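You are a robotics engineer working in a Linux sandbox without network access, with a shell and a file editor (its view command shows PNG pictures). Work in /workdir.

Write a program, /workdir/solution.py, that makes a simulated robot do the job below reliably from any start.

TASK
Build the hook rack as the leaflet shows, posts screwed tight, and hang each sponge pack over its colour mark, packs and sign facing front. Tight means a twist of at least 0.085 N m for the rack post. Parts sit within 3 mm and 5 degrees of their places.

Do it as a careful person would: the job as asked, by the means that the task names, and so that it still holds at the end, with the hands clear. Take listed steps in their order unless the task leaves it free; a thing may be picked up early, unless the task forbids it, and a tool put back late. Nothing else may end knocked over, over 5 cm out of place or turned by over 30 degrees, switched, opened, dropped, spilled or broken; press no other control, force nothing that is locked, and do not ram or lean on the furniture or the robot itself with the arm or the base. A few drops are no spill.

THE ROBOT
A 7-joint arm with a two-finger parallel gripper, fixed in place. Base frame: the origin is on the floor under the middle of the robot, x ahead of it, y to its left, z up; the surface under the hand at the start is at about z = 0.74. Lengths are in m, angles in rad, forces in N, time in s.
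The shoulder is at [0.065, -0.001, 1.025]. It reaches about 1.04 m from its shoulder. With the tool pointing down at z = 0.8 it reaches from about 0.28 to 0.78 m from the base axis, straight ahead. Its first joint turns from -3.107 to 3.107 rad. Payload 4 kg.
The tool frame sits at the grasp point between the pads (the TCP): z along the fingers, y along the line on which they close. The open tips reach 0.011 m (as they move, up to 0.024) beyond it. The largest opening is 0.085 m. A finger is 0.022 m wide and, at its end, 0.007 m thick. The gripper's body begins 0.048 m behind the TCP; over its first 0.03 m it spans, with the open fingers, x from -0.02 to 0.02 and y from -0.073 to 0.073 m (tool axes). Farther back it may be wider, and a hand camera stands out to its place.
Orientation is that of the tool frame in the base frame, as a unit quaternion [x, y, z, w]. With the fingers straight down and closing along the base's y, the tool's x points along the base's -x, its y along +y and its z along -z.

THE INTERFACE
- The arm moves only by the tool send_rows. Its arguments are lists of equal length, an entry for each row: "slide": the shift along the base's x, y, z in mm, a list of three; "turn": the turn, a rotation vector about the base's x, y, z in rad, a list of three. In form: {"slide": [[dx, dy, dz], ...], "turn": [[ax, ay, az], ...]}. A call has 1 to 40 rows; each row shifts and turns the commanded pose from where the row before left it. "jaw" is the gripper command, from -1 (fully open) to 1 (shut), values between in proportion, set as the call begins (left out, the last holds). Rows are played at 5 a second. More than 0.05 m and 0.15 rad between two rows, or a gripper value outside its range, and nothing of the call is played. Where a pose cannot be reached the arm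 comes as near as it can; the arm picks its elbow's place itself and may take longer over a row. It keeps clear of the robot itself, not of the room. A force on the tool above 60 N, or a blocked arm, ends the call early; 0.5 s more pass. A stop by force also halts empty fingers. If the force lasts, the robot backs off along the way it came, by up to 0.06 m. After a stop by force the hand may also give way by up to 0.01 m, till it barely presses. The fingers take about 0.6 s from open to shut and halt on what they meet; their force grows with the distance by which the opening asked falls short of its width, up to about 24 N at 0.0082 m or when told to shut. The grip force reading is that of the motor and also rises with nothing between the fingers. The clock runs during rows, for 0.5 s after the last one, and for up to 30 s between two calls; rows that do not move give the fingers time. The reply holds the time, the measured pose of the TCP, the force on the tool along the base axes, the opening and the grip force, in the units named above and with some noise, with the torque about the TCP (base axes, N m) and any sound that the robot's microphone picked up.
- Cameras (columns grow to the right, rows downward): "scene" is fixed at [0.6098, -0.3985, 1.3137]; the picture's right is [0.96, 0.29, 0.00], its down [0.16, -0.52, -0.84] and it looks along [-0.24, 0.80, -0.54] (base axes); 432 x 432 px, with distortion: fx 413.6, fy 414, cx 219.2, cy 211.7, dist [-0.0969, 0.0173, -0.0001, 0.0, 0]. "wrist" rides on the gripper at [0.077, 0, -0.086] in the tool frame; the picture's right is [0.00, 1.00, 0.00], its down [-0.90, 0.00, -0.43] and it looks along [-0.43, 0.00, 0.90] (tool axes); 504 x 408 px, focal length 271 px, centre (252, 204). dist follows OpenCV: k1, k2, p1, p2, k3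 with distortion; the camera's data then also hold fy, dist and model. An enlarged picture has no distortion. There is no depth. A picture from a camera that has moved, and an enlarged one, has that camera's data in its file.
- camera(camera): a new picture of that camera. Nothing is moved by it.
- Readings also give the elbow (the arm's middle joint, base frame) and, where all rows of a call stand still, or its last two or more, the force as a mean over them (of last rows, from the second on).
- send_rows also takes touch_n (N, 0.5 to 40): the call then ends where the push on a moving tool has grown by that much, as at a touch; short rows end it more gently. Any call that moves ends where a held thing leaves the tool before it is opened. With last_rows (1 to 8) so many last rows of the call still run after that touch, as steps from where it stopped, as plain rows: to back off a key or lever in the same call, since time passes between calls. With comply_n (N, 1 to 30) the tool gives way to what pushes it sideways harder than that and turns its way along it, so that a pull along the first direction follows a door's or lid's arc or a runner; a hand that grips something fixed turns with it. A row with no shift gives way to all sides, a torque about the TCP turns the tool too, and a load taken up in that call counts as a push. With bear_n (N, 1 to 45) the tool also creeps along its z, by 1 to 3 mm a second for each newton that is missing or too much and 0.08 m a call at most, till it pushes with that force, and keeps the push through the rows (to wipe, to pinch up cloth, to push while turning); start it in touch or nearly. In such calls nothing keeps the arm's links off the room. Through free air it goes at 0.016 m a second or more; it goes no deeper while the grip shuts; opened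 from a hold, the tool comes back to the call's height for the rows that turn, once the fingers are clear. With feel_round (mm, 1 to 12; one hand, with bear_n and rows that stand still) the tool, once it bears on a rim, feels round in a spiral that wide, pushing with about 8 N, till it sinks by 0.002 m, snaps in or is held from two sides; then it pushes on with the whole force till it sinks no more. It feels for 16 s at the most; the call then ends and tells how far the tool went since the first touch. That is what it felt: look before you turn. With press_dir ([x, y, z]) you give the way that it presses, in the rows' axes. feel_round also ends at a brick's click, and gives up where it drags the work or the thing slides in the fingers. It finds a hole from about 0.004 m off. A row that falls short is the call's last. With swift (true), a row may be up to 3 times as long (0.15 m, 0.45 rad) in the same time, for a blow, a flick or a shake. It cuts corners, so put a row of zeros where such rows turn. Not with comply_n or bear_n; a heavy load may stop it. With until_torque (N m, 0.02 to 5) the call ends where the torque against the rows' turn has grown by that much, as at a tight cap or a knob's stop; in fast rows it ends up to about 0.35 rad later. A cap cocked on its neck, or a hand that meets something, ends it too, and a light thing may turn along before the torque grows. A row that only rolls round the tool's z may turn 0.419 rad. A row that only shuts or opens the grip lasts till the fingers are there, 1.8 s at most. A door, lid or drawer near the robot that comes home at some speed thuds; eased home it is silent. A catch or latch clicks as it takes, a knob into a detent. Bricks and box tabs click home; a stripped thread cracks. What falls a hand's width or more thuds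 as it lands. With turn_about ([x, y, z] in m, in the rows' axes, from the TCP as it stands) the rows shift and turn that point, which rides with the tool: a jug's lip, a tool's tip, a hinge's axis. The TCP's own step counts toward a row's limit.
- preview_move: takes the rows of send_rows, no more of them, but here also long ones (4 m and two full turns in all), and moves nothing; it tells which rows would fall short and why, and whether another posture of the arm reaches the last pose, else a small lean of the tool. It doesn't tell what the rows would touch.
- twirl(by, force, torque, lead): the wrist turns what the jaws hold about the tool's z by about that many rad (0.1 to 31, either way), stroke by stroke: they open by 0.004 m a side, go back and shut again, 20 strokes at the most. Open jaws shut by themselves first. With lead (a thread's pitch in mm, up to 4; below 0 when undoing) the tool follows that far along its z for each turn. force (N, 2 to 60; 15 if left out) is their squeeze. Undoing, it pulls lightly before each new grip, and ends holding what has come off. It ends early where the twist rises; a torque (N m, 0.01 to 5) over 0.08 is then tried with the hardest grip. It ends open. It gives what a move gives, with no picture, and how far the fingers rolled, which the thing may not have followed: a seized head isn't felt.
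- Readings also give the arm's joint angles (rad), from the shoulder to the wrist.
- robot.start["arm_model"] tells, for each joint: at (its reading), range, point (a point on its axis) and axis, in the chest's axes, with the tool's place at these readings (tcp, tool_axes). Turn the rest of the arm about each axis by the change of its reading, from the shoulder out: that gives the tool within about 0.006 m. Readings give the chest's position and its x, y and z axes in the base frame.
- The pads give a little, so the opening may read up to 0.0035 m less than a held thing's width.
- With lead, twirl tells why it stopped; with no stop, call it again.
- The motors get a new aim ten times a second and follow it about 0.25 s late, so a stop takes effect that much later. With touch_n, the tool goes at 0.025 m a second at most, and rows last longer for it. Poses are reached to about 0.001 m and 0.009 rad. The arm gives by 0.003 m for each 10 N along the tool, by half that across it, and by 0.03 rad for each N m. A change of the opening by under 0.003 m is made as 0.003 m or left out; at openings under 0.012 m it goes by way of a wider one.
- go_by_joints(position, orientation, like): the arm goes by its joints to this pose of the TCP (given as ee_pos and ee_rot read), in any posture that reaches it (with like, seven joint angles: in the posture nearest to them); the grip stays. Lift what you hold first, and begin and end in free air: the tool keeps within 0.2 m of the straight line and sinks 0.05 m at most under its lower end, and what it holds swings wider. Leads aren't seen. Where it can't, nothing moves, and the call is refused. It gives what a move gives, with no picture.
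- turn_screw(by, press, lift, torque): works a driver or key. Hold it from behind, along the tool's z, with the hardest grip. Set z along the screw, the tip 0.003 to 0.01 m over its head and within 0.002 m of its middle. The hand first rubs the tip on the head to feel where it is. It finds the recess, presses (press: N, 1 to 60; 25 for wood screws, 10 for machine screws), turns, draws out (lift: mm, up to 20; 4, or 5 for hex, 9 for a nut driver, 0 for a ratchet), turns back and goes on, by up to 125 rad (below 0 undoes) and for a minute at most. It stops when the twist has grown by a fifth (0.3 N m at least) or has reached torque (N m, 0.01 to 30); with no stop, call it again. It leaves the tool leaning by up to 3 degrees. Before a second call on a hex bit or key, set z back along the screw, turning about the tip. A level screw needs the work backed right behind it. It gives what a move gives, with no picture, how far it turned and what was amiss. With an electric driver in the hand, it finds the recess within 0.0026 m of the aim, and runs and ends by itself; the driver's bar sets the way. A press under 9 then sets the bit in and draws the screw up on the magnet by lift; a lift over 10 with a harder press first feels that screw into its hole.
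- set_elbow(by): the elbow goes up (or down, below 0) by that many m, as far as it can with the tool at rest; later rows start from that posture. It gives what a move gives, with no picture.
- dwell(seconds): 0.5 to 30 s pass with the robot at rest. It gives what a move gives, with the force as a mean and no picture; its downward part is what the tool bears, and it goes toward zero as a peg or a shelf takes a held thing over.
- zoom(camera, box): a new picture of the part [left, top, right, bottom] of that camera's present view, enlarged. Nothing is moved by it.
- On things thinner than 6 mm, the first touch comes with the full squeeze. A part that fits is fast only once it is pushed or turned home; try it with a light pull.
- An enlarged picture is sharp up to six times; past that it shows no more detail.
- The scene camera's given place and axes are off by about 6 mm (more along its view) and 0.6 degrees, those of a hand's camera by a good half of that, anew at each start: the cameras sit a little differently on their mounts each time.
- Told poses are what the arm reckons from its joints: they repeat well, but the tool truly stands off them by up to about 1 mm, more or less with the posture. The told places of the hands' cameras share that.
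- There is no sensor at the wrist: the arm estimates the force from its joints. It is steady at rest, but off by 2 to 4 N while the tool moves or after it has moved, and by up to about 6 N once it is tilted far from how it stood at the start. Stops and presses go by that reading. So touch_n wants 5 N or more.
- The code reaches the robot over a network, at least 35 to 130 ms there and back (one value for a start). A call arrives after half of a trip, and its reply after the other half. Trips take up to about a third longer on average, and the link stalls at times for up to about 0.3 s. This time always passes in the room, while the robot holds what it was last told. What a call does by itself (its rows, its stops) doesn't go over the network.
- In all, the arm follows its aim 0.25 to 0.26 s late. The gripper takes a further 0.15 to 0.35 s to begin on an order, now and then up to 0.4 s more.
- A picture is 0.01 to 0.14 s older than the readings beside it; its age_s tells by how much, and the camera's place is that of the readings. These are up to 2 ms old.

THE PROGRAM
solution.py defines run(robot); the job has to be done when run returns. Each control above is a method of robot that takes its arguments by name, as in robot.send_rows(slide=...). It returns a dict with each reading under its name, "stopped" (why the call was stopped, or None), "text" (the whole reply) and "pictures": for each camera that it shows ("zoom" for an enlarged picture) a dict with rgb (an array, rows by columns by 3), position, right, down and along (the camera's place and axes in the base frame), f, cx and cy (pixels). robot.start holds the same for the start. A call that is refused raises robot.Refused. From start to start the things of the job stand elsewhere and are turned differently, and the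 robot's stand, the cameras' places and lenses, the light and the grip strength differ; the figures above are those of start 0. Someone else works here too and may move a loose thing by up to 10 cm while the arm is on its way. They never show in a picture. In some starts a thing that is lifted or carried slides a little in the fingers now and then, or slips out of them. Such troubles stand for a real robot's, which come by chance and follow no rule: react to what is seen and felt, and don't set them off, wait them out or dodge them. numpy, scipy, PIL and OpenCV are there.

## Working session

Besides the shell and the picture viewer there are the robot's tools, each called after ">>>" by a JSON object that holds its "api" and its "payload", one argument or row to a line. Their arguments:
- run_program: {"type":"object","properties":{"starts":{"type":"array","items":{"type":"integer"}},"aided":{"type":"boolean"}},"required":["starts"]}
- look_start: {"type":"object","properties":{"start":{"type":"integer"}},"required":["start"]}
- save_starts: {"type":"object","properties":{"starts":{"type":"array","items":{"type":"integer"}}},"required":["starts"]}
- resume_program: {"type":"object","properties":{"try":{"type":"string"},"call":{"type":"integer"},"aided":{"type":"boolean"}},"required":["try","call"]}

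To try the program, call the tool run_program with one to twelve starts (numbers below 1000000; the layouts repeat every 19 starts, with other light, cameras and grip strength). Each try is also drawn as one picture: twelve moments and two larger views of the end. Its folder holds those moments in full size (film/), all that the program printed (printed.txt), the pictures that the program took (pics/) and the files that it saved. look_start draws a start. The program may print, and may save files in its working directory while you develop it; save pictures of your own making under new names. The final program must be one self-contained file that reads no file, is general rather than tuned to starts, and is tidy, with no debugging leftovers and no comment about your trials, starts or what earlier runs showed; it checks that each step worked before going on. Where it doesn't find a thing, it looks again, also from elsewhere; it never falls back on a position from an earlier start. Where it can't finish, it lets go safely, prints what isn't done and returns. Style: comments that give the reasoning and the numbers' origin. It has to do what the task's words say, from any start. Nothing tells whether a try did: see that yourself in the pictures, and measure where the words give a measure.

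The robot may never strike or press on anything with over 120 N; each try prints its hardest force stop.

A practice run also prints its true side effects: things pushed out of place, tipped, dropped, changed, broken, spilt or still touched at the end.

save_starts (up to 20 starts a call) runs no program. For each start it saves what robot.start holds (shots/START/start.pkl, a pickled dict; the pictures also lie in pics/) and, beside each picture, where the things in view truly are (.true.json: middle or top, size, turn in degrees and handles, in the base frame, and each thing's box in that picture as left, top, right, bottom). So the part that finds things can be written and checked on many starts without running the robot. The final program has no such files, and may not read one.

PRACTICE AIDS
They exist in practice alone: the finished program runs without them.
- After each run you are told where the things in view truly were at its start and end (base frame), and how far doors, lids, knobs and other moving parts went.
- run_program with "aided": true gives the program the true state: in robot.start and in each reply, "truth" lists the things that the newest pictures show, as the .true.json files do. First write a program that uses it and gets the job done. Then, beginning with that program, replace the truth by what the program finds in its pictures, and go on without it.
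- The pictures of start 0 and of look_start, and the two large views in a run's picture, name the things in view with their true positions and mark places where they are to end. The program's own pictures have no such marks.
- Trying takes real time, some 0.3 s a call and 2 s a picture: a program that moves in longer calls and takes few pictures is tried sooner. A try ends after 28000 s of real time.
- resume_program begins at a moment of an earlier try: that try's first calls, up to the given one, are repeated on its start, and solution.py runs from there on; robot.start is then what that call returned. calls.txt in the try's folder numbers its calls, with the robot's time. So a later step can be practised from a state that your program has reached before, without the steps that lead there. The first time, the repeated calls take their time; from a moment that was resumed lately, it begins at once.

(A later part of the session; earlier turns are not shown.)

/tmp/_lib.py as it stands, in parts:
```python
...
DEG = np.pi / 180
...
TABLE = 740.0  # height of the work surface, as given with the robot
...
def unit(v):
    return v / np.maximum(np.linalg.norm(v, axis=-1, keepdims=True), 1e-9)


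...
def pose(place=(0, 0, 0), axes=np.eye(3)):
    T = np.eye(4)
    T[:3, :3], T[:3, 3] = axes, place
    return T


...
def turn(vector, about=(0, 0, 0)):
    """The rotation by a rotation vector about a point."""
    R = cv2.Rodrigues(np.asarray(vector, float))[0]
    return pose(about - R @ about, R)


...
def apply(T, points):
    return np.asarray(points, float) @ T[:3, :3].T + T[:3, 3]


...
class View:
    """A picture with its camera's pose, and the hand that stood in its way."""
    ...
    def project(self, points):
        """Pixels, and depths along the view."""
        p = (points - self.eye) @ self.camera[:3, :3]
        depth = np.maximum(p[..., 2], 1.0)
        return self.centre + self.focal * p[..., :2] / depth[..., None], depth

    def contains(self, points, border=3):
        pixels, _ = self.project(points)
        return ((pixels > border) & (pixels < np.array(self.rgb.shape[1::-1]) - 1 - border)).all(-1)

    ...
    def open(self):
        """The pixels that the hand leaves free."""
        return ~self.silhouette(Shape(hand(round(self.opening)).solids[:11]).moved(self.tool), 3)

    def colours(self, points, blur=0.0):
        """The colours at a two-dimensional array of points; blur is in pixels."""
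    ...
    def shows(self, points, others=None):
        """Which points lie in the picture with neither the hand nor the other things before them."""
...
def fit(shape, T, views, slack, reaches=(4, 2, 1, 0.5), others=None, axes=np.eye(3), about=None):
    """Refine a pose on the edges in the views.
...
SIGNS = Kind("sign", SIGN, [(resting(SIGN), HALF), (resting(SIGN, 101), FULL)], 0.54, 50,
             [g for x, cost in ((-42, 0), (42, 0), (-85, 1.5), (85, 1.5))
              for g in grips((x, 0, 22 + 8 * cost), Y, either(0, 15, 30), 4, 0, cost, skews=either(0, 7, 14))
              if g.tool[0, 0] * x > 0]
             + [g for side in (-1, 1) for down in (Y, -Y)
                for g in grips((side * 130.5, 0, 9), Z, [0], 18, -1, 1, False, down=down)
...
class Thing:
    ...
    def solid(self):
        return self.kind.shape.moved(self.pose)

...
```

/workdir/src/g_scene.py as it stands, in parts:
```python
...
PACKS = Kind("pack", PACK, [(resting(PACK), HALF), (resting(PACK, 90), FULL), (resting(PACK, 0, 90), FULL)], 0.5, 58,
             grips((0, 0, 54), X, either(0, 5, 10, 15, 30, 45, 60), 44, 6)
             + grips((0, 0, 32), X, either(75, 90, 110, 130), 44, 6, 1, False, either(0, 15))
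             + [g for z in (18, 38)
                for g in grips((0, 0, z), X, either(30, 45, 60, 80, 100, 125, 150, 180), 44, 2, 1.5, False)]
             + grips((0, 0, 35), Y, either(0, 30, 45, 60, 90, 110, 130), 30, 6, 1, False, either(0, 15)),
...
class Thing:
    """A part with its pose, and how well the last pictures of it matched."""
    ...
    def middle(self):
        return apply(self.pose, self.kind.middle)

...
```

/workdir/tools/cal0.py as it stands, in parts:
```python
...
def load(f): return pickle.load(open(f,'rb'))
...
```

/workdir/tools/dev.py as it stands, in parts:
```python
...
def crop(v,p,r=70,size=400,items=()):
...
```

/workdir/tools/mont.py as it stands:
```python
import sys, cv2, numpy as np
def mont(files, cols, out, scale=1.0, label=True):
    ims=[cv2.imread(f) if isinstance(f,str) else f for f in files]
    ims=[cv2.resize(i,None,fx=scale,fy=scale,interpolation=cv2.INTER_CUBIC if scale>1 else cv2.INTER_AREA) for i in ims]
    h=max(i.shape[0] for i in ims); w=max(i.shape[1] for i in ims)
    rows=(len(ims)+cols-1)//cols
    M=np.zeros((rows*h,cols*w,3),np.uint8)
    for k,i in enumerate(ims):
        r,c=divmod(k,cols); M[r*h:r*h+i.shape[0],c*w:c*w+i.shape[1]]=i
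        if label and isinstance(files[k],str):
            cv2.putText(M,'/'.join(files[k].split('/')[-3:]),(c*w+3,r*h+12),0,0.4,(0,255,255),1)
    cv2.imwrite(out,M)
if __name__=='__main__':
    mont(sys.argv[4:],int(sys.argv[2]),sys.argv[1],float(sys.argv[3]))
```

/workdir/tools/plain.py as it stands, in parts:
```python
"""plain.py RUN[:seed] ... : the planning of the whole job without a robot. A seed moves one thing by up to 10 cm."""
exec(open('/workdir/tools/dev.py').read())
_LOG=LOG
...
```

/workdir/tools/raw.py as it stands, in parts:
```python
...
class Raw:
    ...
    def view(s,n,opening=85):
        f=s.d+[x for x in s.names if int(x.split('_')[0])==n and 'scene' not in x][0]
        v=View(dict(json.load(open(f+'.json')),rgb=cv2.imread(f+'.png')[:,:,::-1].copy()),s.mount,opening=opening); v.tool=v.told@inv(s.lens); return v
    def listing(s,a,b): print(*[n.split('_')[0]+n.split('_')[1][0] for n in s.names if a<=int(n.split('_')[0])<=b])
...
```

>>> {"api": "run_program", "payload": {
  "starts": [152,154,162,168,189,318]
}}

```text
start 152: the program ran to its end; ended at 977 s after 446 calls; force stops 0; side effects: none; picture: runs/068_start152/film.png
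truly, at the start (base frame, m): hook rack base middle [0.454, 0.356, 0.751], turned -54.0 degrees; notched bar middle [0.325, 0.207, 0.749], turned -48.0 degrees; saddle hook middle [0.518, 0.135, 0.771], turned -49.0 degrees; saddle hook middle [0.547, 0.101, 0.771], turned -49.0 degrees; saddle hook middle [0.576, 0.067, 0.771], turned -49.0 degrees; pink sponge pack middle [0.285, 0.487, 0.785], turned -48.0 degrees; orange sponge pack middle [0.426, 0.595, 0.785], turned -80.0 degrees; purple sponge pack middle [0.184, 0.34, 0.785], turned -29.0 degrees; hook rack sign middle [0.375, 0.274, 0.766], turned -41.0 degrees; rack post middle [0.63, 0.217, 0.75], turned -93.0 degrees; rack post middle [0.666, 0.153, 0.818], turned 148.0 degrees; address label middle [0.214, 0.653, 0.815], turned -45.0 degrees; mascara box middle [0.106, 0.601, 0.751], turned -45.0 degrees; face powder box middle [0.039, 0.52, 0.752], turned -45.0 degrees; label feeder middle [0.259, 0.697, 0.777], turned -45.0 degrees; hook rack leaflet middle [0.674, 0.47, 0.873], turned -50.0 degrees
truly, at the end (base frame, m): hook rack base middle [0.454, 0.356, 0.751], turned -54.0 degrees; notched bar middle [0.482, 0.377, 0.881], turned 126.0 degrees; saddle hook middle [0.5, 0.303, 0.877], turned -54.0 degrees; saddle hook middle [0.417, 0.416, 0.877], turned -54.0 degrees; saddle hook middle [0.458, 0.36, 0.877], turned -54.0 degrees; pink sponge pack middle [0.413, 0.413, 0.838], turned -54.0 degrees; orange sponge pack middle [0.454, 0.357, 0.838], turned -55.0 degrees; purple sponge pack middle [0.496, 0.301, 0.838], turned -54.0 degrees; hook rack sign middle [0.482, 0.377, 0.916], turned -54.0 degrees; rack post middle [0.556, 0.276, 0.831], turned 146.0 degrees; rack post middle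 [0.409, 0.478, 0.831], turned -171.0 degrees; hook holder middle [0.563, 0.115, 0.76], turned -49.0 degrees; hook rack leaflet middle [0.674, 0.47, 0.873], turned -50.0 degrees
truly, parts that move: brown carton right top flap turns from 90 (shut) to 0 (open) degrees: -0 at the start, -0 to -0 on the way, -0 at the end; brown carton right bottom flap turns from 90 (shut) to 0 (open) degrees: -0 at the start, -0 to -0 on the way, -0 at the end; brown carton back bottom flap turns from 90 (shut) to 0 (open) degrees: 0 at the start, 0 to 0 on the way, 0 at the end; brown carton right wall turns from 90 (shut) to 0 (open) degrees: 2 at the start, 2 to 2 on the way, 2 at the end
The rack is built, and every part was seen in its place.

start 154: the program ran to its end; ended at 956 s after 446 calls; force stops 0; side effects: none; picture: runs/068_start154/film.png
truly, at the start (base frame, m): hook rack base middle [0.539, 0.392, 0.751], turned -46.0 degrees; notched bar middle [0.413, 0.293, 0.749], turned 137.0 degrees; saddle hook middle [0.561, 0.106, 0.771], turned -56.0 degrees; saddle hook middle [0.611, 0.031, 0.771], turned -56.0 degrees; pink sponge pack middle [0.324, 0.472, 0.785], turned -37.0 degrees; orange sponge pack middle [0.397, 0.577, 0.785], turned -42.0 degrees; purple sponge pack middle [0.303, 0.551, 0.785], turned -36.0 degrees; hook rack sign middle [0.505, 0.277, 0.766], turned -43.0 degrees; rack post middle [0.671, 0.259, 0.818], turned 110.0 degrees; rack post middle [0.746, 0.222, 0.818], turned 114.0 degrees; hook holder middle [0.604, 0.08, 0.76], turned -56.0 degrees
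truly, at the end (base frame, m): hook rack base middle [0.539, 0.392, 0.751], turned -46.0 degrees; notched bar middle [0.564, 0.416, 0.881], turned -46.0 degrees; saddle hook middle [0.494, 0.446, 0.877], turned -46.0 degrees; saddle hook middle [0.543, 0.396, 0.877], turned -46.0 degrees; saddle hook middle [0.592, 0.345, 0.877], turned -46.0 degrees; pink sponge pack middle [0.491, 0.443, 0.838], turned -47.0 degrees; orange sponge pack middle [0.54, 0.393, 0.838], turned -46.0 degrees; purple sponge pack middle [0.589, 0.342, 0.838], turned -46.0 degrees; hook rack sign middle [0.564, 0.416, 0.916], turned -46.0 degrees; rack post middle [0.651, 0.326, 0.831], turned 120.0 degrees; rack post middle [0.477, 0.506, 0.831], turned 152.0 degrees; hook holder middle [0.604, 0.081, 0.76], turned -57.0 degrees; hook rack leaflet middle [0.718, 0.552, 0.873], turned -54.0 degrees
truly, parts that move: brown carton right top flap turns from 90 (shut) to 0 (open) degrees: -0 at the start, -0 to -0 on the way, -0 at the end; brown carton back top flap turns from 90 (shut) to 0 (open) degrees: 0 at the start, 0 to 0 on the way, 0 at the end; brown carton right wall turns from 90 (shut) to 0 (open) degrees: 2 at the start, 2 to 2 on the way, 2 at the end; brown carton right bottom flap turns from 90 (shut) to 0 (open) degrees: -0 at the start, -0 to -0 on the way, -0 at the end; brown carton back bottom flap turns from 90 (shut) to 0 (open) degrees: 0 at the start, 0 to 0 on the way, 0 at the end
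The rack is built, and every part was seen in its place.

start 162: the program ran to its end; ended at 1186 s after 531 calls; force stops 0; side effects: none; picture: runs/068_start162/film.png
truly, at the start (base frame, m): hook rack base middle [0.528, 0.302, 0.751], turned 117.0 degrees; notched bar middle [0.494, 0.037, 0.749], turned 128.0 degrees; saddle hook middle [0.604, 0.07, 0.771], turned -40.0 degrees; saddle hook middle [0.639, 0.041, 0.771], turned -40.0 degrees; saddle hook middle [0.674, 0.012, 0.771], turned -40.0 degrees; pink sponge pack middle [0.347, 0.426, 0.785], turned -8.0 degrees; orange sponge pack middle [0.431, 0.494, 0.785], turned -53.0 degrees; purple sponge pack middle [0.209, 0.303, 0.785], turned -11.0 degrees; hook rack sign middle [0.45, 0.202, 0.766], turned -45.0 degrees; rack post middle [0.7, 0.167, 0.818], turned 107.0 degrees; rack post middle [0.761, 0.221, 0.818], turned 112.0 degrees; hook holder middle [0.653, 0.058, 0.76], turned -40.0 degrees; hook rack leaflet middle [0.749, 0.452, 0.873], turned -50.0 degrees
truly, at the end (base frame, m): hook rack base middle [0.529, 0.302, 0.751], turned 117.0 degrees; notched bar middle [0.498, 0.287, 0.881], turned -63.0 degrees; saddle hook middle [0.492, 0.363, 0.877], turned 117.0 degrees; saddle hook middle [0.524, 0.3, 0.877], turned 117.0 degrees; saddle hook middle [0.555, 0.238, 0.877], turned 117.0 degrees; pink sponge pack middle [0.558, 0.239, 0.838], turned 117.0 degrees; orange sponge pack middle [0.528, 0.302, 0.838], turned 117.0 degrees; purple sponge pack middle [0.497, 0.365, 0.838], turned 117.0 degrees; hook rack sign middle [0.498, 0.287, 0.916], turned 117.0 degrees; rack post middle [0.554, 0.175, 0.831], turned 129.0 degrees; rack post middle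 [0.441, 0.398, 0.831], turned 31.0 degrees; hook holder middle [0.652, 0.057, 0.76], turned -39.0 degrees
truly, parts that move: brown carton back top flap turns from 90 (shut) to 0 (open) degrees: 0 at the start, 0 to 0 on the way, 0 at the end; brown carton right top flap turns from 90 (shut) to 0 (open) degrees: -0 at the start, -0 to -0 on the way, -0 at the end; brown carton back bottom flap turns from 90 (shut) to 0 (open) degrees: 0 at the start, 0 to 0 on the way, 0 at the end; brown carton right wall turns from 90 (shut) to 0 (open) degrees: 2 at the start, 2 to 2 on the way, 2 at the end; brown carton right bottom flap turns from 90 (shut) to 0 (open) degrees: -0 at the start, -0 to -0 on the way, -0 at the end; brown carton back wall turns from 90 (shut) to 0 (open) degrees: 178 at the start, 178 to 178 on the way, 178 at the end
Setback: the post has slid far in the fingers, and is to be gripped afresh
Setback: the arm stopped: stopped in row 8: the held thing left the tool; the commanded pose is now the measured one
Setback: the arm stopped: stopped in row 7: the held thing left the tool; the commanded pose is now the measured one
The rack is built, and every part was seen in its place.

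start 168: the program ran to its end; ended at 1090 s after 480 calls; force stops 0; side effects: none; picture: runs/068_start168/film.png
truly, at the start (base frame, m): hook rack base middle [0.507, 0.474, 0.751], turned 159.0 degrees; notched bar middle [0.404, 0.304, 0.749], turned 131.0 degrees; saddle hook middle [0.554, 0.207, 0.771], turned -46.0 degrees; saddle hook middle [0.585, 0.174, 0.771], turned -46.0 degrees; saddle hook middle [0.616, 0.142, 0.771], turned -46.0 degrees; pink sponge pack middle [0.329, 0.574, 0.785], turned 18.0 degrees; orange sponge pack middle [0.352, 0.653, 0.785], turned -20.0 degrees; purple sponge pack middle [0.19, 0.494, 0.785], turned -41.0 degrees; hook rack sign middle [0.403, 0.378, 0.766], turned -44.0 degrees; rack post middle [0.629, 0.284, 0.818], turned 158.0 degrees; rack post middle [0.713, 0.303, 0.75], turned 98.0 degrees; hook holder middle [0.6, 0.189, 0.76], turned -46.0 degrees
truly, at the end (base frame, m): hook rack base middle [0.507, 0.474, 0.751], turned 159.0 degrees; notched bar middle [0.495, 0.442, 0.881], turned -21.0 degrees; saddle hook middle [0.441, 0.494, 0.877], turned 159.0 degrees; saddle hook middle [0.571, 0.444, 0.877], turned 159.0 degrees; saddle hook middle [0.506, 0.469, 0.877], turned 159.0 degrees; pink sponge pack middle [0.573, 0.448, 0.838], turned 159.0 degrees; orange sponge pack middle [0.508, 0.473, 0.838], turned -21.0 degrees; purple sponge pack middle [0.443, 0.499, 0.838], turned 160.0 degrees; hook rack sign middle [0.495, 0.442, 0.916], turned 159.0 degrees; rack post middle [0.611, 0.396, 0.831], turned 174.0 degrees; rack post middle [0.378, 0.487, 0.831], turned -27.0 degrees; hook holder middle [0.601, 0.19, 0.76], turned -46.0 degrees; hook rack leaflet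 middle [0.698, 0.623, 0.873], turned -46.0 degrees
truly, parts that move: brown carton back top flap turns from 90 (shut) to 0 (open) degrees: 0 at the start, 0 to 0 on the way, 0 at the end; brown carton right top flap turns from 90 (shut) to 0 (open) degrees: -0 at the start, -0 to -0 on the way, -0 at the end; brown carton back bottom flap turns from 90 (shut) to 0 (open) degrees: 0 at the start, 0 to 0 on the way, 0 at the end; brown carton right bottom flap turns from 90 (shut) to 0 (open) degrees: -0 at the start, -0 to -0 on the way, -0 at the end; brown carton back wall turns from 90 (shut) to 0 (open) degrees: 178 at the start, 178 to 178 on the way, 178 at the end; brown carton right wall turns from 90 (shut) to 0 (open) degrees: 2 at the start, 2 to 2 on the way, 2 at the end
The rack is built, and every part was seen in its place.

start 189: the program ran to its end; ended at 1058 s after 499 calls; force stops 0; side effects: none; picture: runs/068_start189/film.png
truly, at the start (base frame, m): hook rack base middle [0.504, 0.406, 0.751], turned -47.0 degrees; notched bar middle [0.334, 0.268, 0.749], turned -54.0 degrees; saddle hook middle [0.537, 0.143, 0.755], turned -17.0 degrees; saddle hook middle [0.589, 0.135, 0.771], turned -32.0 degrees; saddle hook middle [0.627, 0.111, 0.771], turned -32.0 degrees; pink sponge pack middle [0.29, 0.498, 0.785], turned 174.0 degrees; orange sponge pack middle [0.391, 0.592, 0.785], turned -73.0 degrees; purple sponge pack middle [0.192, 0.4, 0.785], turned -24.0 degrees; hook rack sign middle [0.448, 0.31, 0.766], turned -51.0 degrees; rack post middle [0.642, 0.273, 0.818], turned 143.0 degrees; rack post middle [0.771, 0.28, 0.818], turned 110.0 degrees; wrapped soap middle [0.661, -0.039, 0.765],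 turned -45.0 degrees; lip balm middle [0.714, 0.014, 0.773], turned -45.0 degrees; hook holder middle [0.601, 0.153, 0.76], turned -32.0 degrees; face cream jar middle [0.765, 0.065, 0.762], turned -45.0 degrees; roll-on perfume middle [0.813, 0.113, 0.78], turned -45.0 degrees
truly, at the end (base frame, m): hook rack base middle [0.503, 0.406, 0.751], turned -47.0 degrees; notched bar middle [0.528, 0.43, 0.881], turned -47.0 degrees; saddle hook middle [0.554, 0.36, 0.877], turned -47.0 degrees; saddle hook middle [0.459, 0.462, 0.877], turned -47.0 degrees; saddle hook middle [0.507, 0.41, 0.877], turned -47.0 degrees; pink sponge pack middle [0.456, 0.459, 0.838], turned -47.0 degrees; orange sponge pack middle [0.504, 0.408, 0.838], turned -47.0 degrees; purple sponge pack middle [0.552, 0.357, 0.838], turned -47.0 degrees; hook rack sign middle [0.529, 0.43, 0.916], turned -47.0 degrees; rack post middle [0.444, 0.521, 0.831], turned 178.0 degrees; rack post middle [0.614, 0.339, 0.831], turned 167.0 degrees; hook holder middle [0.601, 0.153, 0.76], turned -32.0 degrees
truly, parts that move: brown carton right top flap turns from 90 (shut) to 0 (open) degrees: -0 at the start, -0 to -0 on the way, -0 at the end; brown carton right wall turns from 90 (shut) to 0 (open) degrees: 2 at the start, 2 to 2 on the way, 2 at the end; brown carton right bottom flap turns from 90 (shut) to 0 (open) degrees: -0 at the start, -0 to -0 on the way, -0 at the end; brown carton back wall turns from 90 (shut) to 0 (open) degrees: 178 at the start, 178 to 178 on the way, 178 at the end; brown carton back bottom flap turns from 90 (shut) to 0 (open) degrees: 0 at the start, 0 to 0 on the way, 0 at the end
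Setback: the bar isn't where it was
The rack is built, and every part was seen in its place.

start 318: the program ran to its end; ended at 1248 s after 616 calls; force stops 0; side effects: none; picture: runs/068_start318/film.png
truly, at the start (base frame, m): hook rack base middle [0.626, 0.375, 0.751], turned -44.0 degrees; notched bar middle [0.534, 0.127, 0.749], turned -43.0 degrees; saddle hook middle [0.662, 0.13, 0.771], turned -55.0 degrees; saddle hook middle [0.688, 0.094, 0.771], turned -55.0 degrees; saddle hook middle [0.714, 0.057, 0.771], turned -55.0 degrees; pink sponge pack middle [0.411, 0.284, 0.785], turned -47.0 degrees; orange sponge pack middle [0.45, 0.471, 0.785], turned 70.0 degrees; purple sponge pack middle [0.29, 0.433, 0.785], turned -35.0 degrees; hook rack sign middle [0.464, 0.319, 0.766], turned 139.0 degrees; rack post middle [0.811, 0.274, 0.818], turned 167.0 degrees; rack post middle [0.774, 0.189, 0.818], turned 119.0 degrees; face powder box middle [0.18, 0.52, 0.752], turned -45.0 degrees; mascara box middle [0.247, 0.601, 0.751], turned -45.0 degrees; address label middle [0.356, 0.653, 0.815], turned -45.0 degrees; brown carton right bottom flap middle [0.094, 0.638, 0.744], turned to -0.0 degrees (shut 90.0, open 0.0); brown carton back bottom flap middle [0.07, 0.657, 0.751], turned to 0.0 degrees (shut 90.0, open 0.0)
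truly, at the end (base frame, m): hook rack base middle [0.593, 0.344, 0.751], turned -54.0 degrees; notched bar middle [0.621, 0.364, 0.881], turned 126.0 degrees; saddle hook middle [0.639, 0.291, 0.877], turned -54.0 degrees; saddle hook middle [0.598, 0.347, 0.877], turned -54.0 degrees; saddle hook middle [0.556, 0.403, 0.877], turned -54.0 degrees; pink sponge pack middle [0.553, 0.401, 0.838], turned -53.0 degrees; orange sponge pack middle [0.594, 0.345, 0.838], turned -53.0 degrees; purple sponge pack middle [0.635, 0.288, 0.838], turned -54.0 degrees; hook rack sign middle [0.621, 0.365, 0.916], turned -54.0 degrees; rack post middle [0.547, 0.466, 0.831], turned 136.0 degrees; rack post middle [0.696, 0.264, 0.831], turned -133.0 degrees; hook holder middle [0.705, 0.106, 0.76], turned -55.0 degrees
truly, parts that move: brown carton right bottom flap turns from 90 (shut) to 0 (open) degrees: -0 at the start, -0 to -0 on the way, -0 at the end; brown carton back bottom flap turns from 90 (shut) to 0 (open) degrees: 0 at the start, 0 to 0 on the way, 0 at the end; brown carton back top flap turns from 90 (shut) to 0 (open) degrees: 0 at the start, 0 to 0 on the way, 0 at the end; brown carton back wall turns from 90 (shut) to 0 (open) degrees: 178 at the start, 178 to 178 on the way, 178 at the end; brown carton right wall turns from 90 (shut) to 0 (open) degrees: 2 at the start, 2 to 2 on the way, 2 at the end
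Setback: the base is still too far away
Setback: the arm stopped: stopped in row 8: the held thing left the tool; the commanded pose is now the measured one
The rack is built, and every part was seen in its place.
```

```bash
cd /workdir; grep -n "faced\|read_print" src/[a-i]_*.py | cut -c1-170; grep -n "front=" -B1 -A2 src/g_scene.py; cat > /tmp/t8.py <<'EOF'
exec(open('/workdir/tools/raw.py').read())
r=Raw('068_start168',(507,474,159)); ims=[]
T=pose((352,653,740))@turn(Z*-20*DEG); t=Thing(PACKS,T)
for nm in r.names:
    if 'scene' in nm: continue
    n=int(nm.split('_')[0]); v=r.view(n)
    if v.contains(t.middle[None],20)[0] and 'zoom' in nm:
        rad=int(55*v.focal/np.linalg.norm(v.eye-t.middle)); im=crop(v,t.middle,min(rad,400),170); cv2.putText(im,str(n),(2,14),0,.5,(0,0,255),1); ims.append(im)
print(len(ims)); ims=ims[:30]
while len(ims)%10: ims.append(ims[0]*0)
cv2.imwrite('/workdir/view/m.png',np.vstack([np.hstack(ims[i:i+10]) for i in range(0,len(ims),10)]))
r.listing(330,440)
EOF
python3 /tmp/t8.py
```

```text
src/g_scene.py:137:        self.colour, self.faced = None, not kind.front  # faced: whether its front is told from its back
src/g_scene.py:205:    def read_print(self, views, others):
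src/g_scene.py:215:        self.faced = abs(evidence) > 0.08  # a square view of one face is worth 0.35
src/g_scene.py:216:        if self.faced and evidence < 0:
src/h_job.py:264:        thing.read_print(views, others)
src/h_job.py:267:            if not thing.faced:
src/h_job.py:269:                thing.read_print([arm.close_up(thing.solid.corners)], others)
src/h_job.py:298:            if not thing.faced:
src/h_job.py:300:            return thing.faced
src/h_job.py:714:            self.held, thing.faced, thing.score = None, not thing.kind.front, 0.0
50-
51:    def __init__(self, name, shape, rests, sure, back=0, holds=(), spins=(0,), front=None, glint=None,
52-                 leans=(), props=()):
53-        self.name, self.shape, self.rests, self.sure, self.back = name, shape, rests, sure, back
--
100-                + grips((side * 127, 0, 9), Z, either(15), 18, -2.6, 1.5, False, down=down)],
101:             front=([(x, -2, 28) for x in (-98, -82, 82, 98)], [(x, -2, 40) for x in (-62, -55, 55, 62)]),
102-             leans=[(x, 0) for x in (20, 40, 60, 80)] + list(itertools.product((0, 95), (4, 10, 20))),
103-             props=either(50))
--
109-             + grips((0, 0, 35), Y, either(0, 30, 45, 60, 90, 110, 130), 30, 6, 1, False, either(0, 15)),
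110:             front=([(x, -15, z) for x in (-11, 11) for z in (37, 42)],
111-                    [(x, -15, z) for x in (-3, 3) for z in (17, 20)]),
112-             leans=[(a, 0) for a in (22, 45, 68, 112, 135)] + [(0, a) for a in (22, 45, 68, 112)]
cal [-1.83  1.11  8.57] [507.87 473.94 740.26] yaw 158.72 z[ 0. -0.  1.] 0.8865107388174409
16
330w 331z 333w 334z 336w 337z 339w 340z 342w 343z 347z 349z 353z 355z 357z 358w 360z 365w 366z 368w 369z 372w 373z 375w 376z 378w 379z 381w 382z 385z 387z 391z 393z 395z 396w 398z 404w 405z 407w 408z 410w 411z 413w 414z 416w 417z 419w 420z 424z 426z 430z 433z 435z 436w 438z
```

View /workdir/view/m.png

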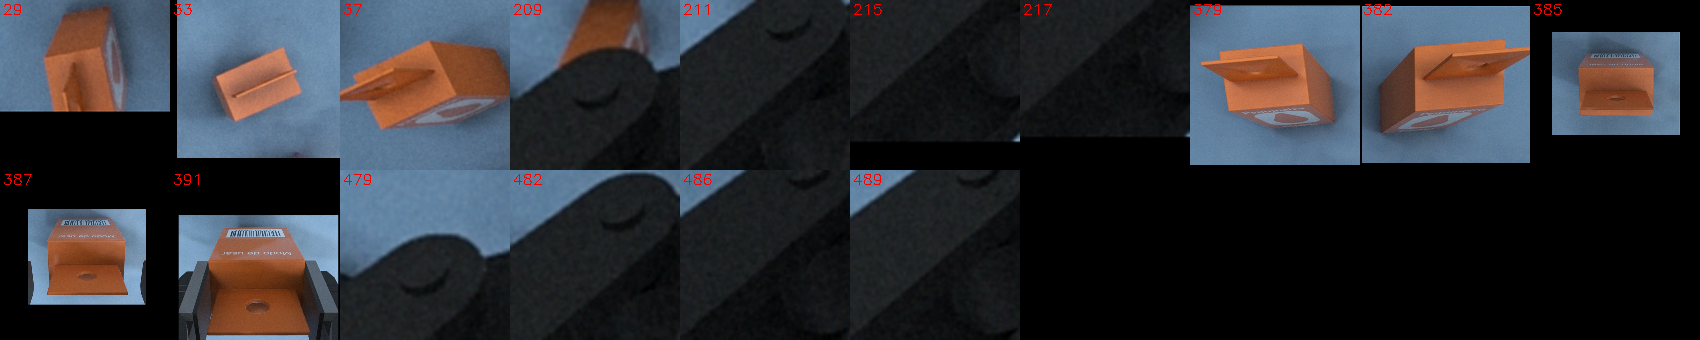

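```bash
cd /workdir && nproc && cat > tools/faces.py <<'EOF'
"""Collect close-ups of packs and signs at their true start poses."""
exec(open('/workdir/tools/raw.py').read())
cv2.setNumThreads(1)
run=sys.argv[1]; s=int(run.split('start')[1])%19; tr={}
for f in glob.glob(f'/workdir/shots/{s}/**/*.true.json',recursive=True):
    d=json.load(open(f))
    for t in (d if isinstance(d,list) else d['things']): tr[t['name']]=t
b=tr['hook rack base']; r=Raw(run,(1000*b['centre'][0],1000*b['centre'][1],b['yaw']))
things={n:Thing(PACKS if 'pack' in n else SIGNS,pose((1000*t['centre'][0],1000*t['centre'][1],TABLE))@turn(Z*t['yaw']*DEG)) for n,t in tr.items() if n.endswith(('sponge pack','rack sign')) and not t.get('tilt')}
out=[]
for nm in r.names:
    n=int(nm.split('_')[0])
    if 'zoom' not in nm or n<75: continue
    v=r.view(n)
    for name,t in things.items():
        if v.contains(t.solid.corners,0).mean()>0.7 and np.linalg.norm(v.eye-t.middle)<330 and np.abs(v.project(t.middle)[0]-[252,204]).max()<110:
            T,sc=fit(t.kind.shape,t.pose,[v],(2,2,0.3,0.2,0.2,1.5),(3,1.5,0.7))
            if sc>0.42: out.append((run,n,name,T,dict(rgb=cv2.imencode('.png',v.rgb)[1],position=v.eye/1000,along=v.camera[:3,2],down=v.camera[:3,1],f=v.focal,cx=v.centre[0]+.5,cy=v.centre[1]+.5),v.tool))
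pickle.dump(out,open(f'/tmp/faces/{run}.pkl','wb'))
EOF
mkdir -p /tmp/faces; time (ls runs | grep -E "^0(47|48|58|63|64|66|68)_" | OMP_NUM_THREADS=1 OPENBLAS_NUM_THREADS=1 timeout 560 xargs -P $(nproc) -n1 python3 tools/faces.py >/dev/null); ls /tmp/faces | wc -l
```

```text
2
42
real	1m6.936s
user	1m39.236s
sys	0m5.771s
```

```bash
cd /workdir && cat > /tmp/f0.py <<'EOF'
exec(open('/workdir/tools/dev.py').read())
D=[]
for f in sorted(glob.glob('/tmp/faces/*.pkl')):
    for run,n,name,T,p,tool in load(f):
        v=View(dict(p,rgb=cv2.imdecode(p['rgb'],1)),tool=tool); kind=PACKS if 'pack' in name else SIGNS; t=Thing(kind,T)
        for side in (1,-1):
            pts=apply(T,np.array(kind.front)*[1,side,1]); sq=-side*T[:3,1]@unit(v.eye-t.middle)
            if sq>0.25 and v.shows(pts.reshape(-1,3)).all(): D.append(dict(run=run[9:],n=n,name=name.split()[0],side=side,sq=sq,rgb=v.colours(pts)+1,v=v,T=T,kind=kind))
def report(f):
    for name in ('pink','orange','purple','hook'):
        for side in (1,-1):
            S=sorted((float(f(d)),d['run'],d['n'],round(float(d['sq']),2)) for d in D if d['name']==name and d['side']==side)
            print(name,side,len(S),np.percentile([s[0] for s in S],[0,2,10,50,90,98,100]),S[0][1:],S[-1][1:])
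EOF
cat > /tmp/f1.py <<'EOF'
exec(open('/tmp/f0.py').read())
def old(d):
    p,c=(1-d['rgb'].min(2)/d['rgb'].max(2)).mean(1); return p/c
report(old)
print([(d['n'],d['rgb'].mean(1).round(),round(old(d),2),round(d['sq'],2)) for d in D if d['run']=='168' and d['name']=='orange'])
def new(d):
    p,c=np.log(d['rgb'].mean(1)); return (p-c).max()
report(new)
ims=[]
for name in ('pink','orange','purple'):
    for side in (1,-1):
        S=sorted([d for d in D if d['name']==name and d['side']==side],key=lambda d:d['sq'])
        for d in (S[0],S[len(S)//2],S[-1]):
            g=np.array([[(x,-15*side,z) for x in np.arange(-22,22,.5)] for z in np.arange(60,0,-.5)]); ims.append(np.uint8(d['v'].colours(apply(d['T'],g)))[:,:,::-1])
top=np.hstack(ims); ims=[]
for side in (1,-1):
    S=sorted([d for d in D if d['name']=='hook' and d['side']==side],key=lambda d:d['sq'])
    for d in (S[0],S[-1]):
        g=np.array([[(x,-2*side,z) for x in np.linspace(-118,118,396)] for z in np.arange(52,4,-.6)]); ims.append(np.uint8(d['v'].colours(apply(d['T'],g)))[:,:,::-1])
cv2.imwrite('/workdir/view/m.png',np.vstack([top,np.hstack(ims)]))
EOF
python3 /tmp/f1.py
```

```text
pink 1 40 [0.03 0.04 0.09 0.19 0.54 0.62 0.65] ('149', 335, 0.42) ('133', 330, 0.36)
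pink -1 104 [ 0.82  1.21  1.48  2.24  3.99  8.07 16.26] ('185', 153, 0.66) ('143', 97, 0.33)
orange 1 59 [0.03 0.05 0.06 0.16 0.53 1.48 1.66] ('134', 383, 0.45) ('318', 411, 0.66)
orange -1 77 [ 1.33  2.31  2.98  6.11 17.84 28.6  36.13] ('168', 387, 0.37) ('131', 462, 0.51)
purple 1 28 [0.02 0.02 0.03 0.1  0.33 0.41 0.42] ('153', 439, 0.52) ('168', 420, 0.41)
purple -1 98 [ 1.43  1.66  2.55  5.14 14.27 22.79 32.76] ('185', 467, 0.27) ('144', 455, 0.51)
hook 1 10 [0.05 0.06 0.07 0.12 0.15 0.15 0.15] ('146', 457, 0.62) ('144', 486, 0.61)
hook -1 55 [0.57 0.64 0.69 0.97 1.02 1.03 1.13] ('124', 198, 0.39) ('162', 508, 0.58)
[(379, array([[131., 150., 168.],
       [111.,  87.,  88.]], dtype=float32), np.float32(1.02), np.float64(0.25)), (387, array([[147., 103.,  93.],
       [108., 129., 149.]], dtype=float32), np.float32(1.33), np.float64(0.37))]
pink 1 40 [0.44 0.47 0.54 0.62 0.74 0.79 0.8 ] ('130', 388, 0.27) ('124', 331, 0.67)
pink -1 104 [0.26 0.51 0.63 0.76 0.91 1.03 1.06] ('143', 97, 0.33) ('132', 321, 0.52)
orange 1 59 [-0.78 -0.38  0.33  0.84  1.1   1.49  1.53] ('128', 394, 0.6) ('318', 409, 0.62)
orange -1 77 [0.04 0.06 0.2  0.36 0.5  0.6  0.68] ('166', 493, 0.44) ('132', 402, 0.42)
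purple 1 28 [0.7  0.73 0.8  1.   1.17 1.27 1.3 ] ('144', 450, 0.26) ('153', 439, 0.52)
purple -1 98 [-0.23 -0.22 -0.2  -0.14 -0.01  0.09  0.16] ('141', 128, 0.55) ('142', 388, 0.51)
hook 1 10 [1.61 1.63 1.71 1.81 1.93 1.95 1.96] ('144', 495, 0.37) ('127', 567, 0.62)
hook -1 55 [-0.36 -0.26 -0.13 -0.02  0.19  0.98  1.21] ('143', 294, 0.45) ('168', 457, 0.58)
```

View /workdir/view/m.png

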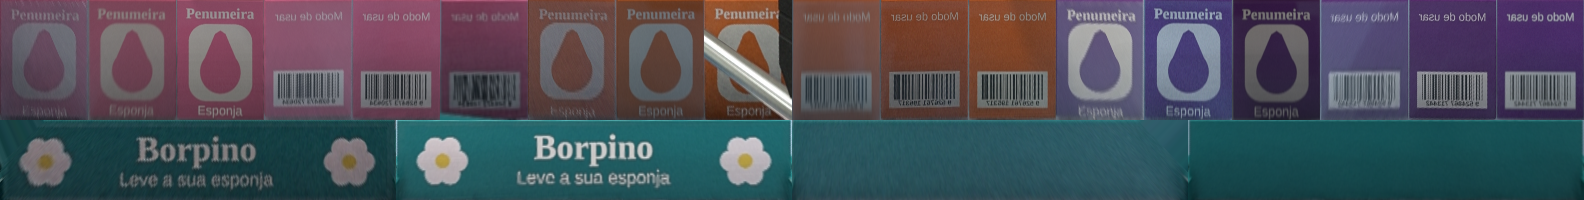

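```bash
cd /workdir && cat > /tmp/f2.py <<'EOF'
exec(open('/tmp/f0.py').read())
F={PACKS:([(x,-15,z) for x in(-11,11) for z in(37,42)],[(x,-15,z) for x in(-2,2) for z in(31,36)]),SIGNS:SIGNS.front}
rng=np.random.default_rng(0)
def c(d,e=0):
    pts=apply(d['T']@pose(e*np.array([1,1,0.5])),np.array(F[d['kind']])*[1,d['side'],1])
    p,q=np.median(np.log(d['v'].colours(pts,0.7)+1).mean(2),axis=1); return p-q
report(c)
for e in(-0.8,0.8): print(e); report(lambda d:c(d,e))
print([(d['run'],d['n'],d['name'],d['side'],round(float(c(d)),2),round(float(d['sq']),2)) for d in D if (c(d)<0.25 if d['side']==1 else c(d)>0.08)])
EOF
python3 /tmp/f2.py
```

```text
pink 1 40 [0.22 0.24 0.26 0.29 0.36 0.4  0.4 ] ('139', 461, 0.25) ('143', 422, 0.51)
pink -1 104 [-0.01 -0.    0.02  0.05  0.1   0.16  0.55] ('127', 427, 0.53) ('185', 153, 0.66)
orange 1 59 [-0.23 -0.18  0.37  0.48  0.6   0.68  0.72] ('125', 92, 0.4) ('166', 364, 0.66)
orange -1 77 [-0.04 -0.03  0.    0.03  0.07  0.09  0.11] ('129', 362, 0.5) ('130', 436, 0.39)
purple 1 28 [0.51 0.51 0.54 0.71 0.83 0.87 0.89] ('154', 399, 0.31) ('153', 439, 0.52)
purple -1 98 [-0.33 -0.01  0.    0.03  0.05  0.06  0.07] ('141', 128, 0.55) ('150', 473, 0.32)
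hook 1 10 [0.9  0.91 0.94 0.97 1.02 1.02 1.02] ('144', 495, 0.37) ('127', 567, 0.62)
hook -1 55 [-0.47 -0.47 -0.36 -0.06  0.14  0.45  0.48] ('143', 244, 0.4) ('168', 457, 0.58)
-0.8
pink 1 40 [0.23 0.24 0.25 0.29 0.37 0.4  0.4 ] ('139', 461, 0.25) ('143', 422, 0.51)
pink -1 104 [-0.03  0.    0.02  0.04  0.09  0.14  0.57] ('318', 243, 0.69) ('185', 153, 0.66)
orange 1 59 [-0.12 -0.06  0.36  0.48  0.6   0.64  0.66] ('318', 409, 0.62) ('318', 411, 0.66)
orange -1 77 [-0.04 -0.03  0.    0.03  0.06  0.09  0.1 ] ('129', 362, 0.5) ('130', 436, 0.39)
purple 1 28 [0.52 0.53 0.56 0.7  0.83 0.86 0.86] ('144', 450, 0.26) ('153', 439, 0.52)
purple -1 98 [-0.46 -0.02 -0.    0.03  0.05  0.05  0.06] ('141', 128, 0.55) ('318', 583, 0.42)
hook 1 10 [0.88 0.89 0.93 0.97 0.99 1.02 1.03] ('144', 495, 0.37) ('127', 567, 0.62)
hook -1 55 [-0.51 -0.48 -0.34 -0.05  0.16  0.48  0.55] ('143', 250, 0.45) ('168', 457, 0.58)
0.8
pink 1 40 [0.19 0.22 0.25 0.29 0.36 0.39 0.39] ('139', 461, 0.25) ('124', 329, 0.57)
pink -1 104 [-0.    0.01  0.03  0.06  0.11  0.15  0.56] ('146', 349, 0.54) ('318', 243, 0.69)
orange 1 59 [-0.36 -0.23  0.34  0.47  0.61  0.73  0.75] ('318', 409, 0.62) ('318', 411, 0.66)
orange -1 77 [-0.04 -0.03 -0.    0.03  0.07  0.11  0.13] ('129', 362, 0.5) ('130', 436, 0.39)
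purple 1 28 [0.49 0.51 0.55 0.71 0.82 0.87 0.87] ('154', 399, 0.31) ('153', 439, 0.52)
purple -1 98 [-0.26 -0.02  0.    0.03  0.05  0.06  0.07] ('141', 128, 0.55) ('166', 538, 0.54)
hook 1 10 [0.93 0.93 0.95 0.96 1.01 1.04 1.05] ('144', 495, 0.37) ('127', 567, 0.62)
hook -1 55 [-0.55 -0.46 -0.34 -0.07  0.12  0.4   0.43] ('143', 294, 0.45) ('130', 537, 0.59)
[('121', 287, 'pink', -1, 0.1, 0.34), ('121', 293, 'pink', -1, 0.1, 0.43), ('121', 295, 'pink', -1, 0.16, 0.53), ('124', 201, 'hook', -1, 0.19, 0.44), ('124', 203, 'hook', -1, 0.23, 0.45), ('125', 92, 'orange', 1, -0.23, 0.4), ('128', 394, 'orange', 1, -0.04, 0.6), ('129', 322, 'pink', -1, 0.08, 0.4), ('130', 436, 'orange', -1, 0.11, 0.39), ('130', 537, 'hook', -1, 0.45, 0.59), ('131', 421, 'pink', -1, 0.08, 0.41), ('131', 459, 'orange', -1, 0.1, 0.41), ('147', 437, 'pink', -1, 0.1, 0.44), ('166', 361, 'orange', 1, 0.22, 0.63), ('166', 455, 'pink', -1, 0.09, 0.46), ('166', 458, 'pink', -1, 0.09, 0.43), ('136', 293, 'pink', -1, 0.08, 0.42), ('137', 295, 'pink', 1, 0.24, 0.38), ('139', 461, 'pink', 1, 0.22, 0.25), ('140', 285, 'pink', -1, 0.11, 0.33), ('140', 291, 'pink', -1, 0.11, 0.41), ('140', 293, 'pink', -1, 0.13, 0.52), ('141', 375, 'pink', -1, 0.08, 0.52), ('143', 284, 'hook', -1, 0.2, 0.42), ('149', 390, 'orange', -1, 0.08, 0.38), ('149', 395, 'orange', -1, 0.08, 0.38), ('149', 490, 'hook', -1, 0.39, 0.59), ('185', 153, 'pink', -1, 0.55, 0.66), ('185', 388, 'pink', -1, 0.11, 0.43), ('185', 430, 'orange', -1, 0.09, 0.4), ('144', 113, 'orange', 1, -0.04, 0.4), ('150', 406, 'pink', -1, 0.08, 0.51), ('168', 457, 'hook', -1, 0.48, 0.58), ('318', 243, 'pink', -1, 0.45, 0.69), ('318', 409, 'orange', 1, -0.21, 0.62), ('318', 502, 'pink', -1, 0.12, 0.45), ('318', 507, 'pink', -1, 0.1, 0.53)]
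```

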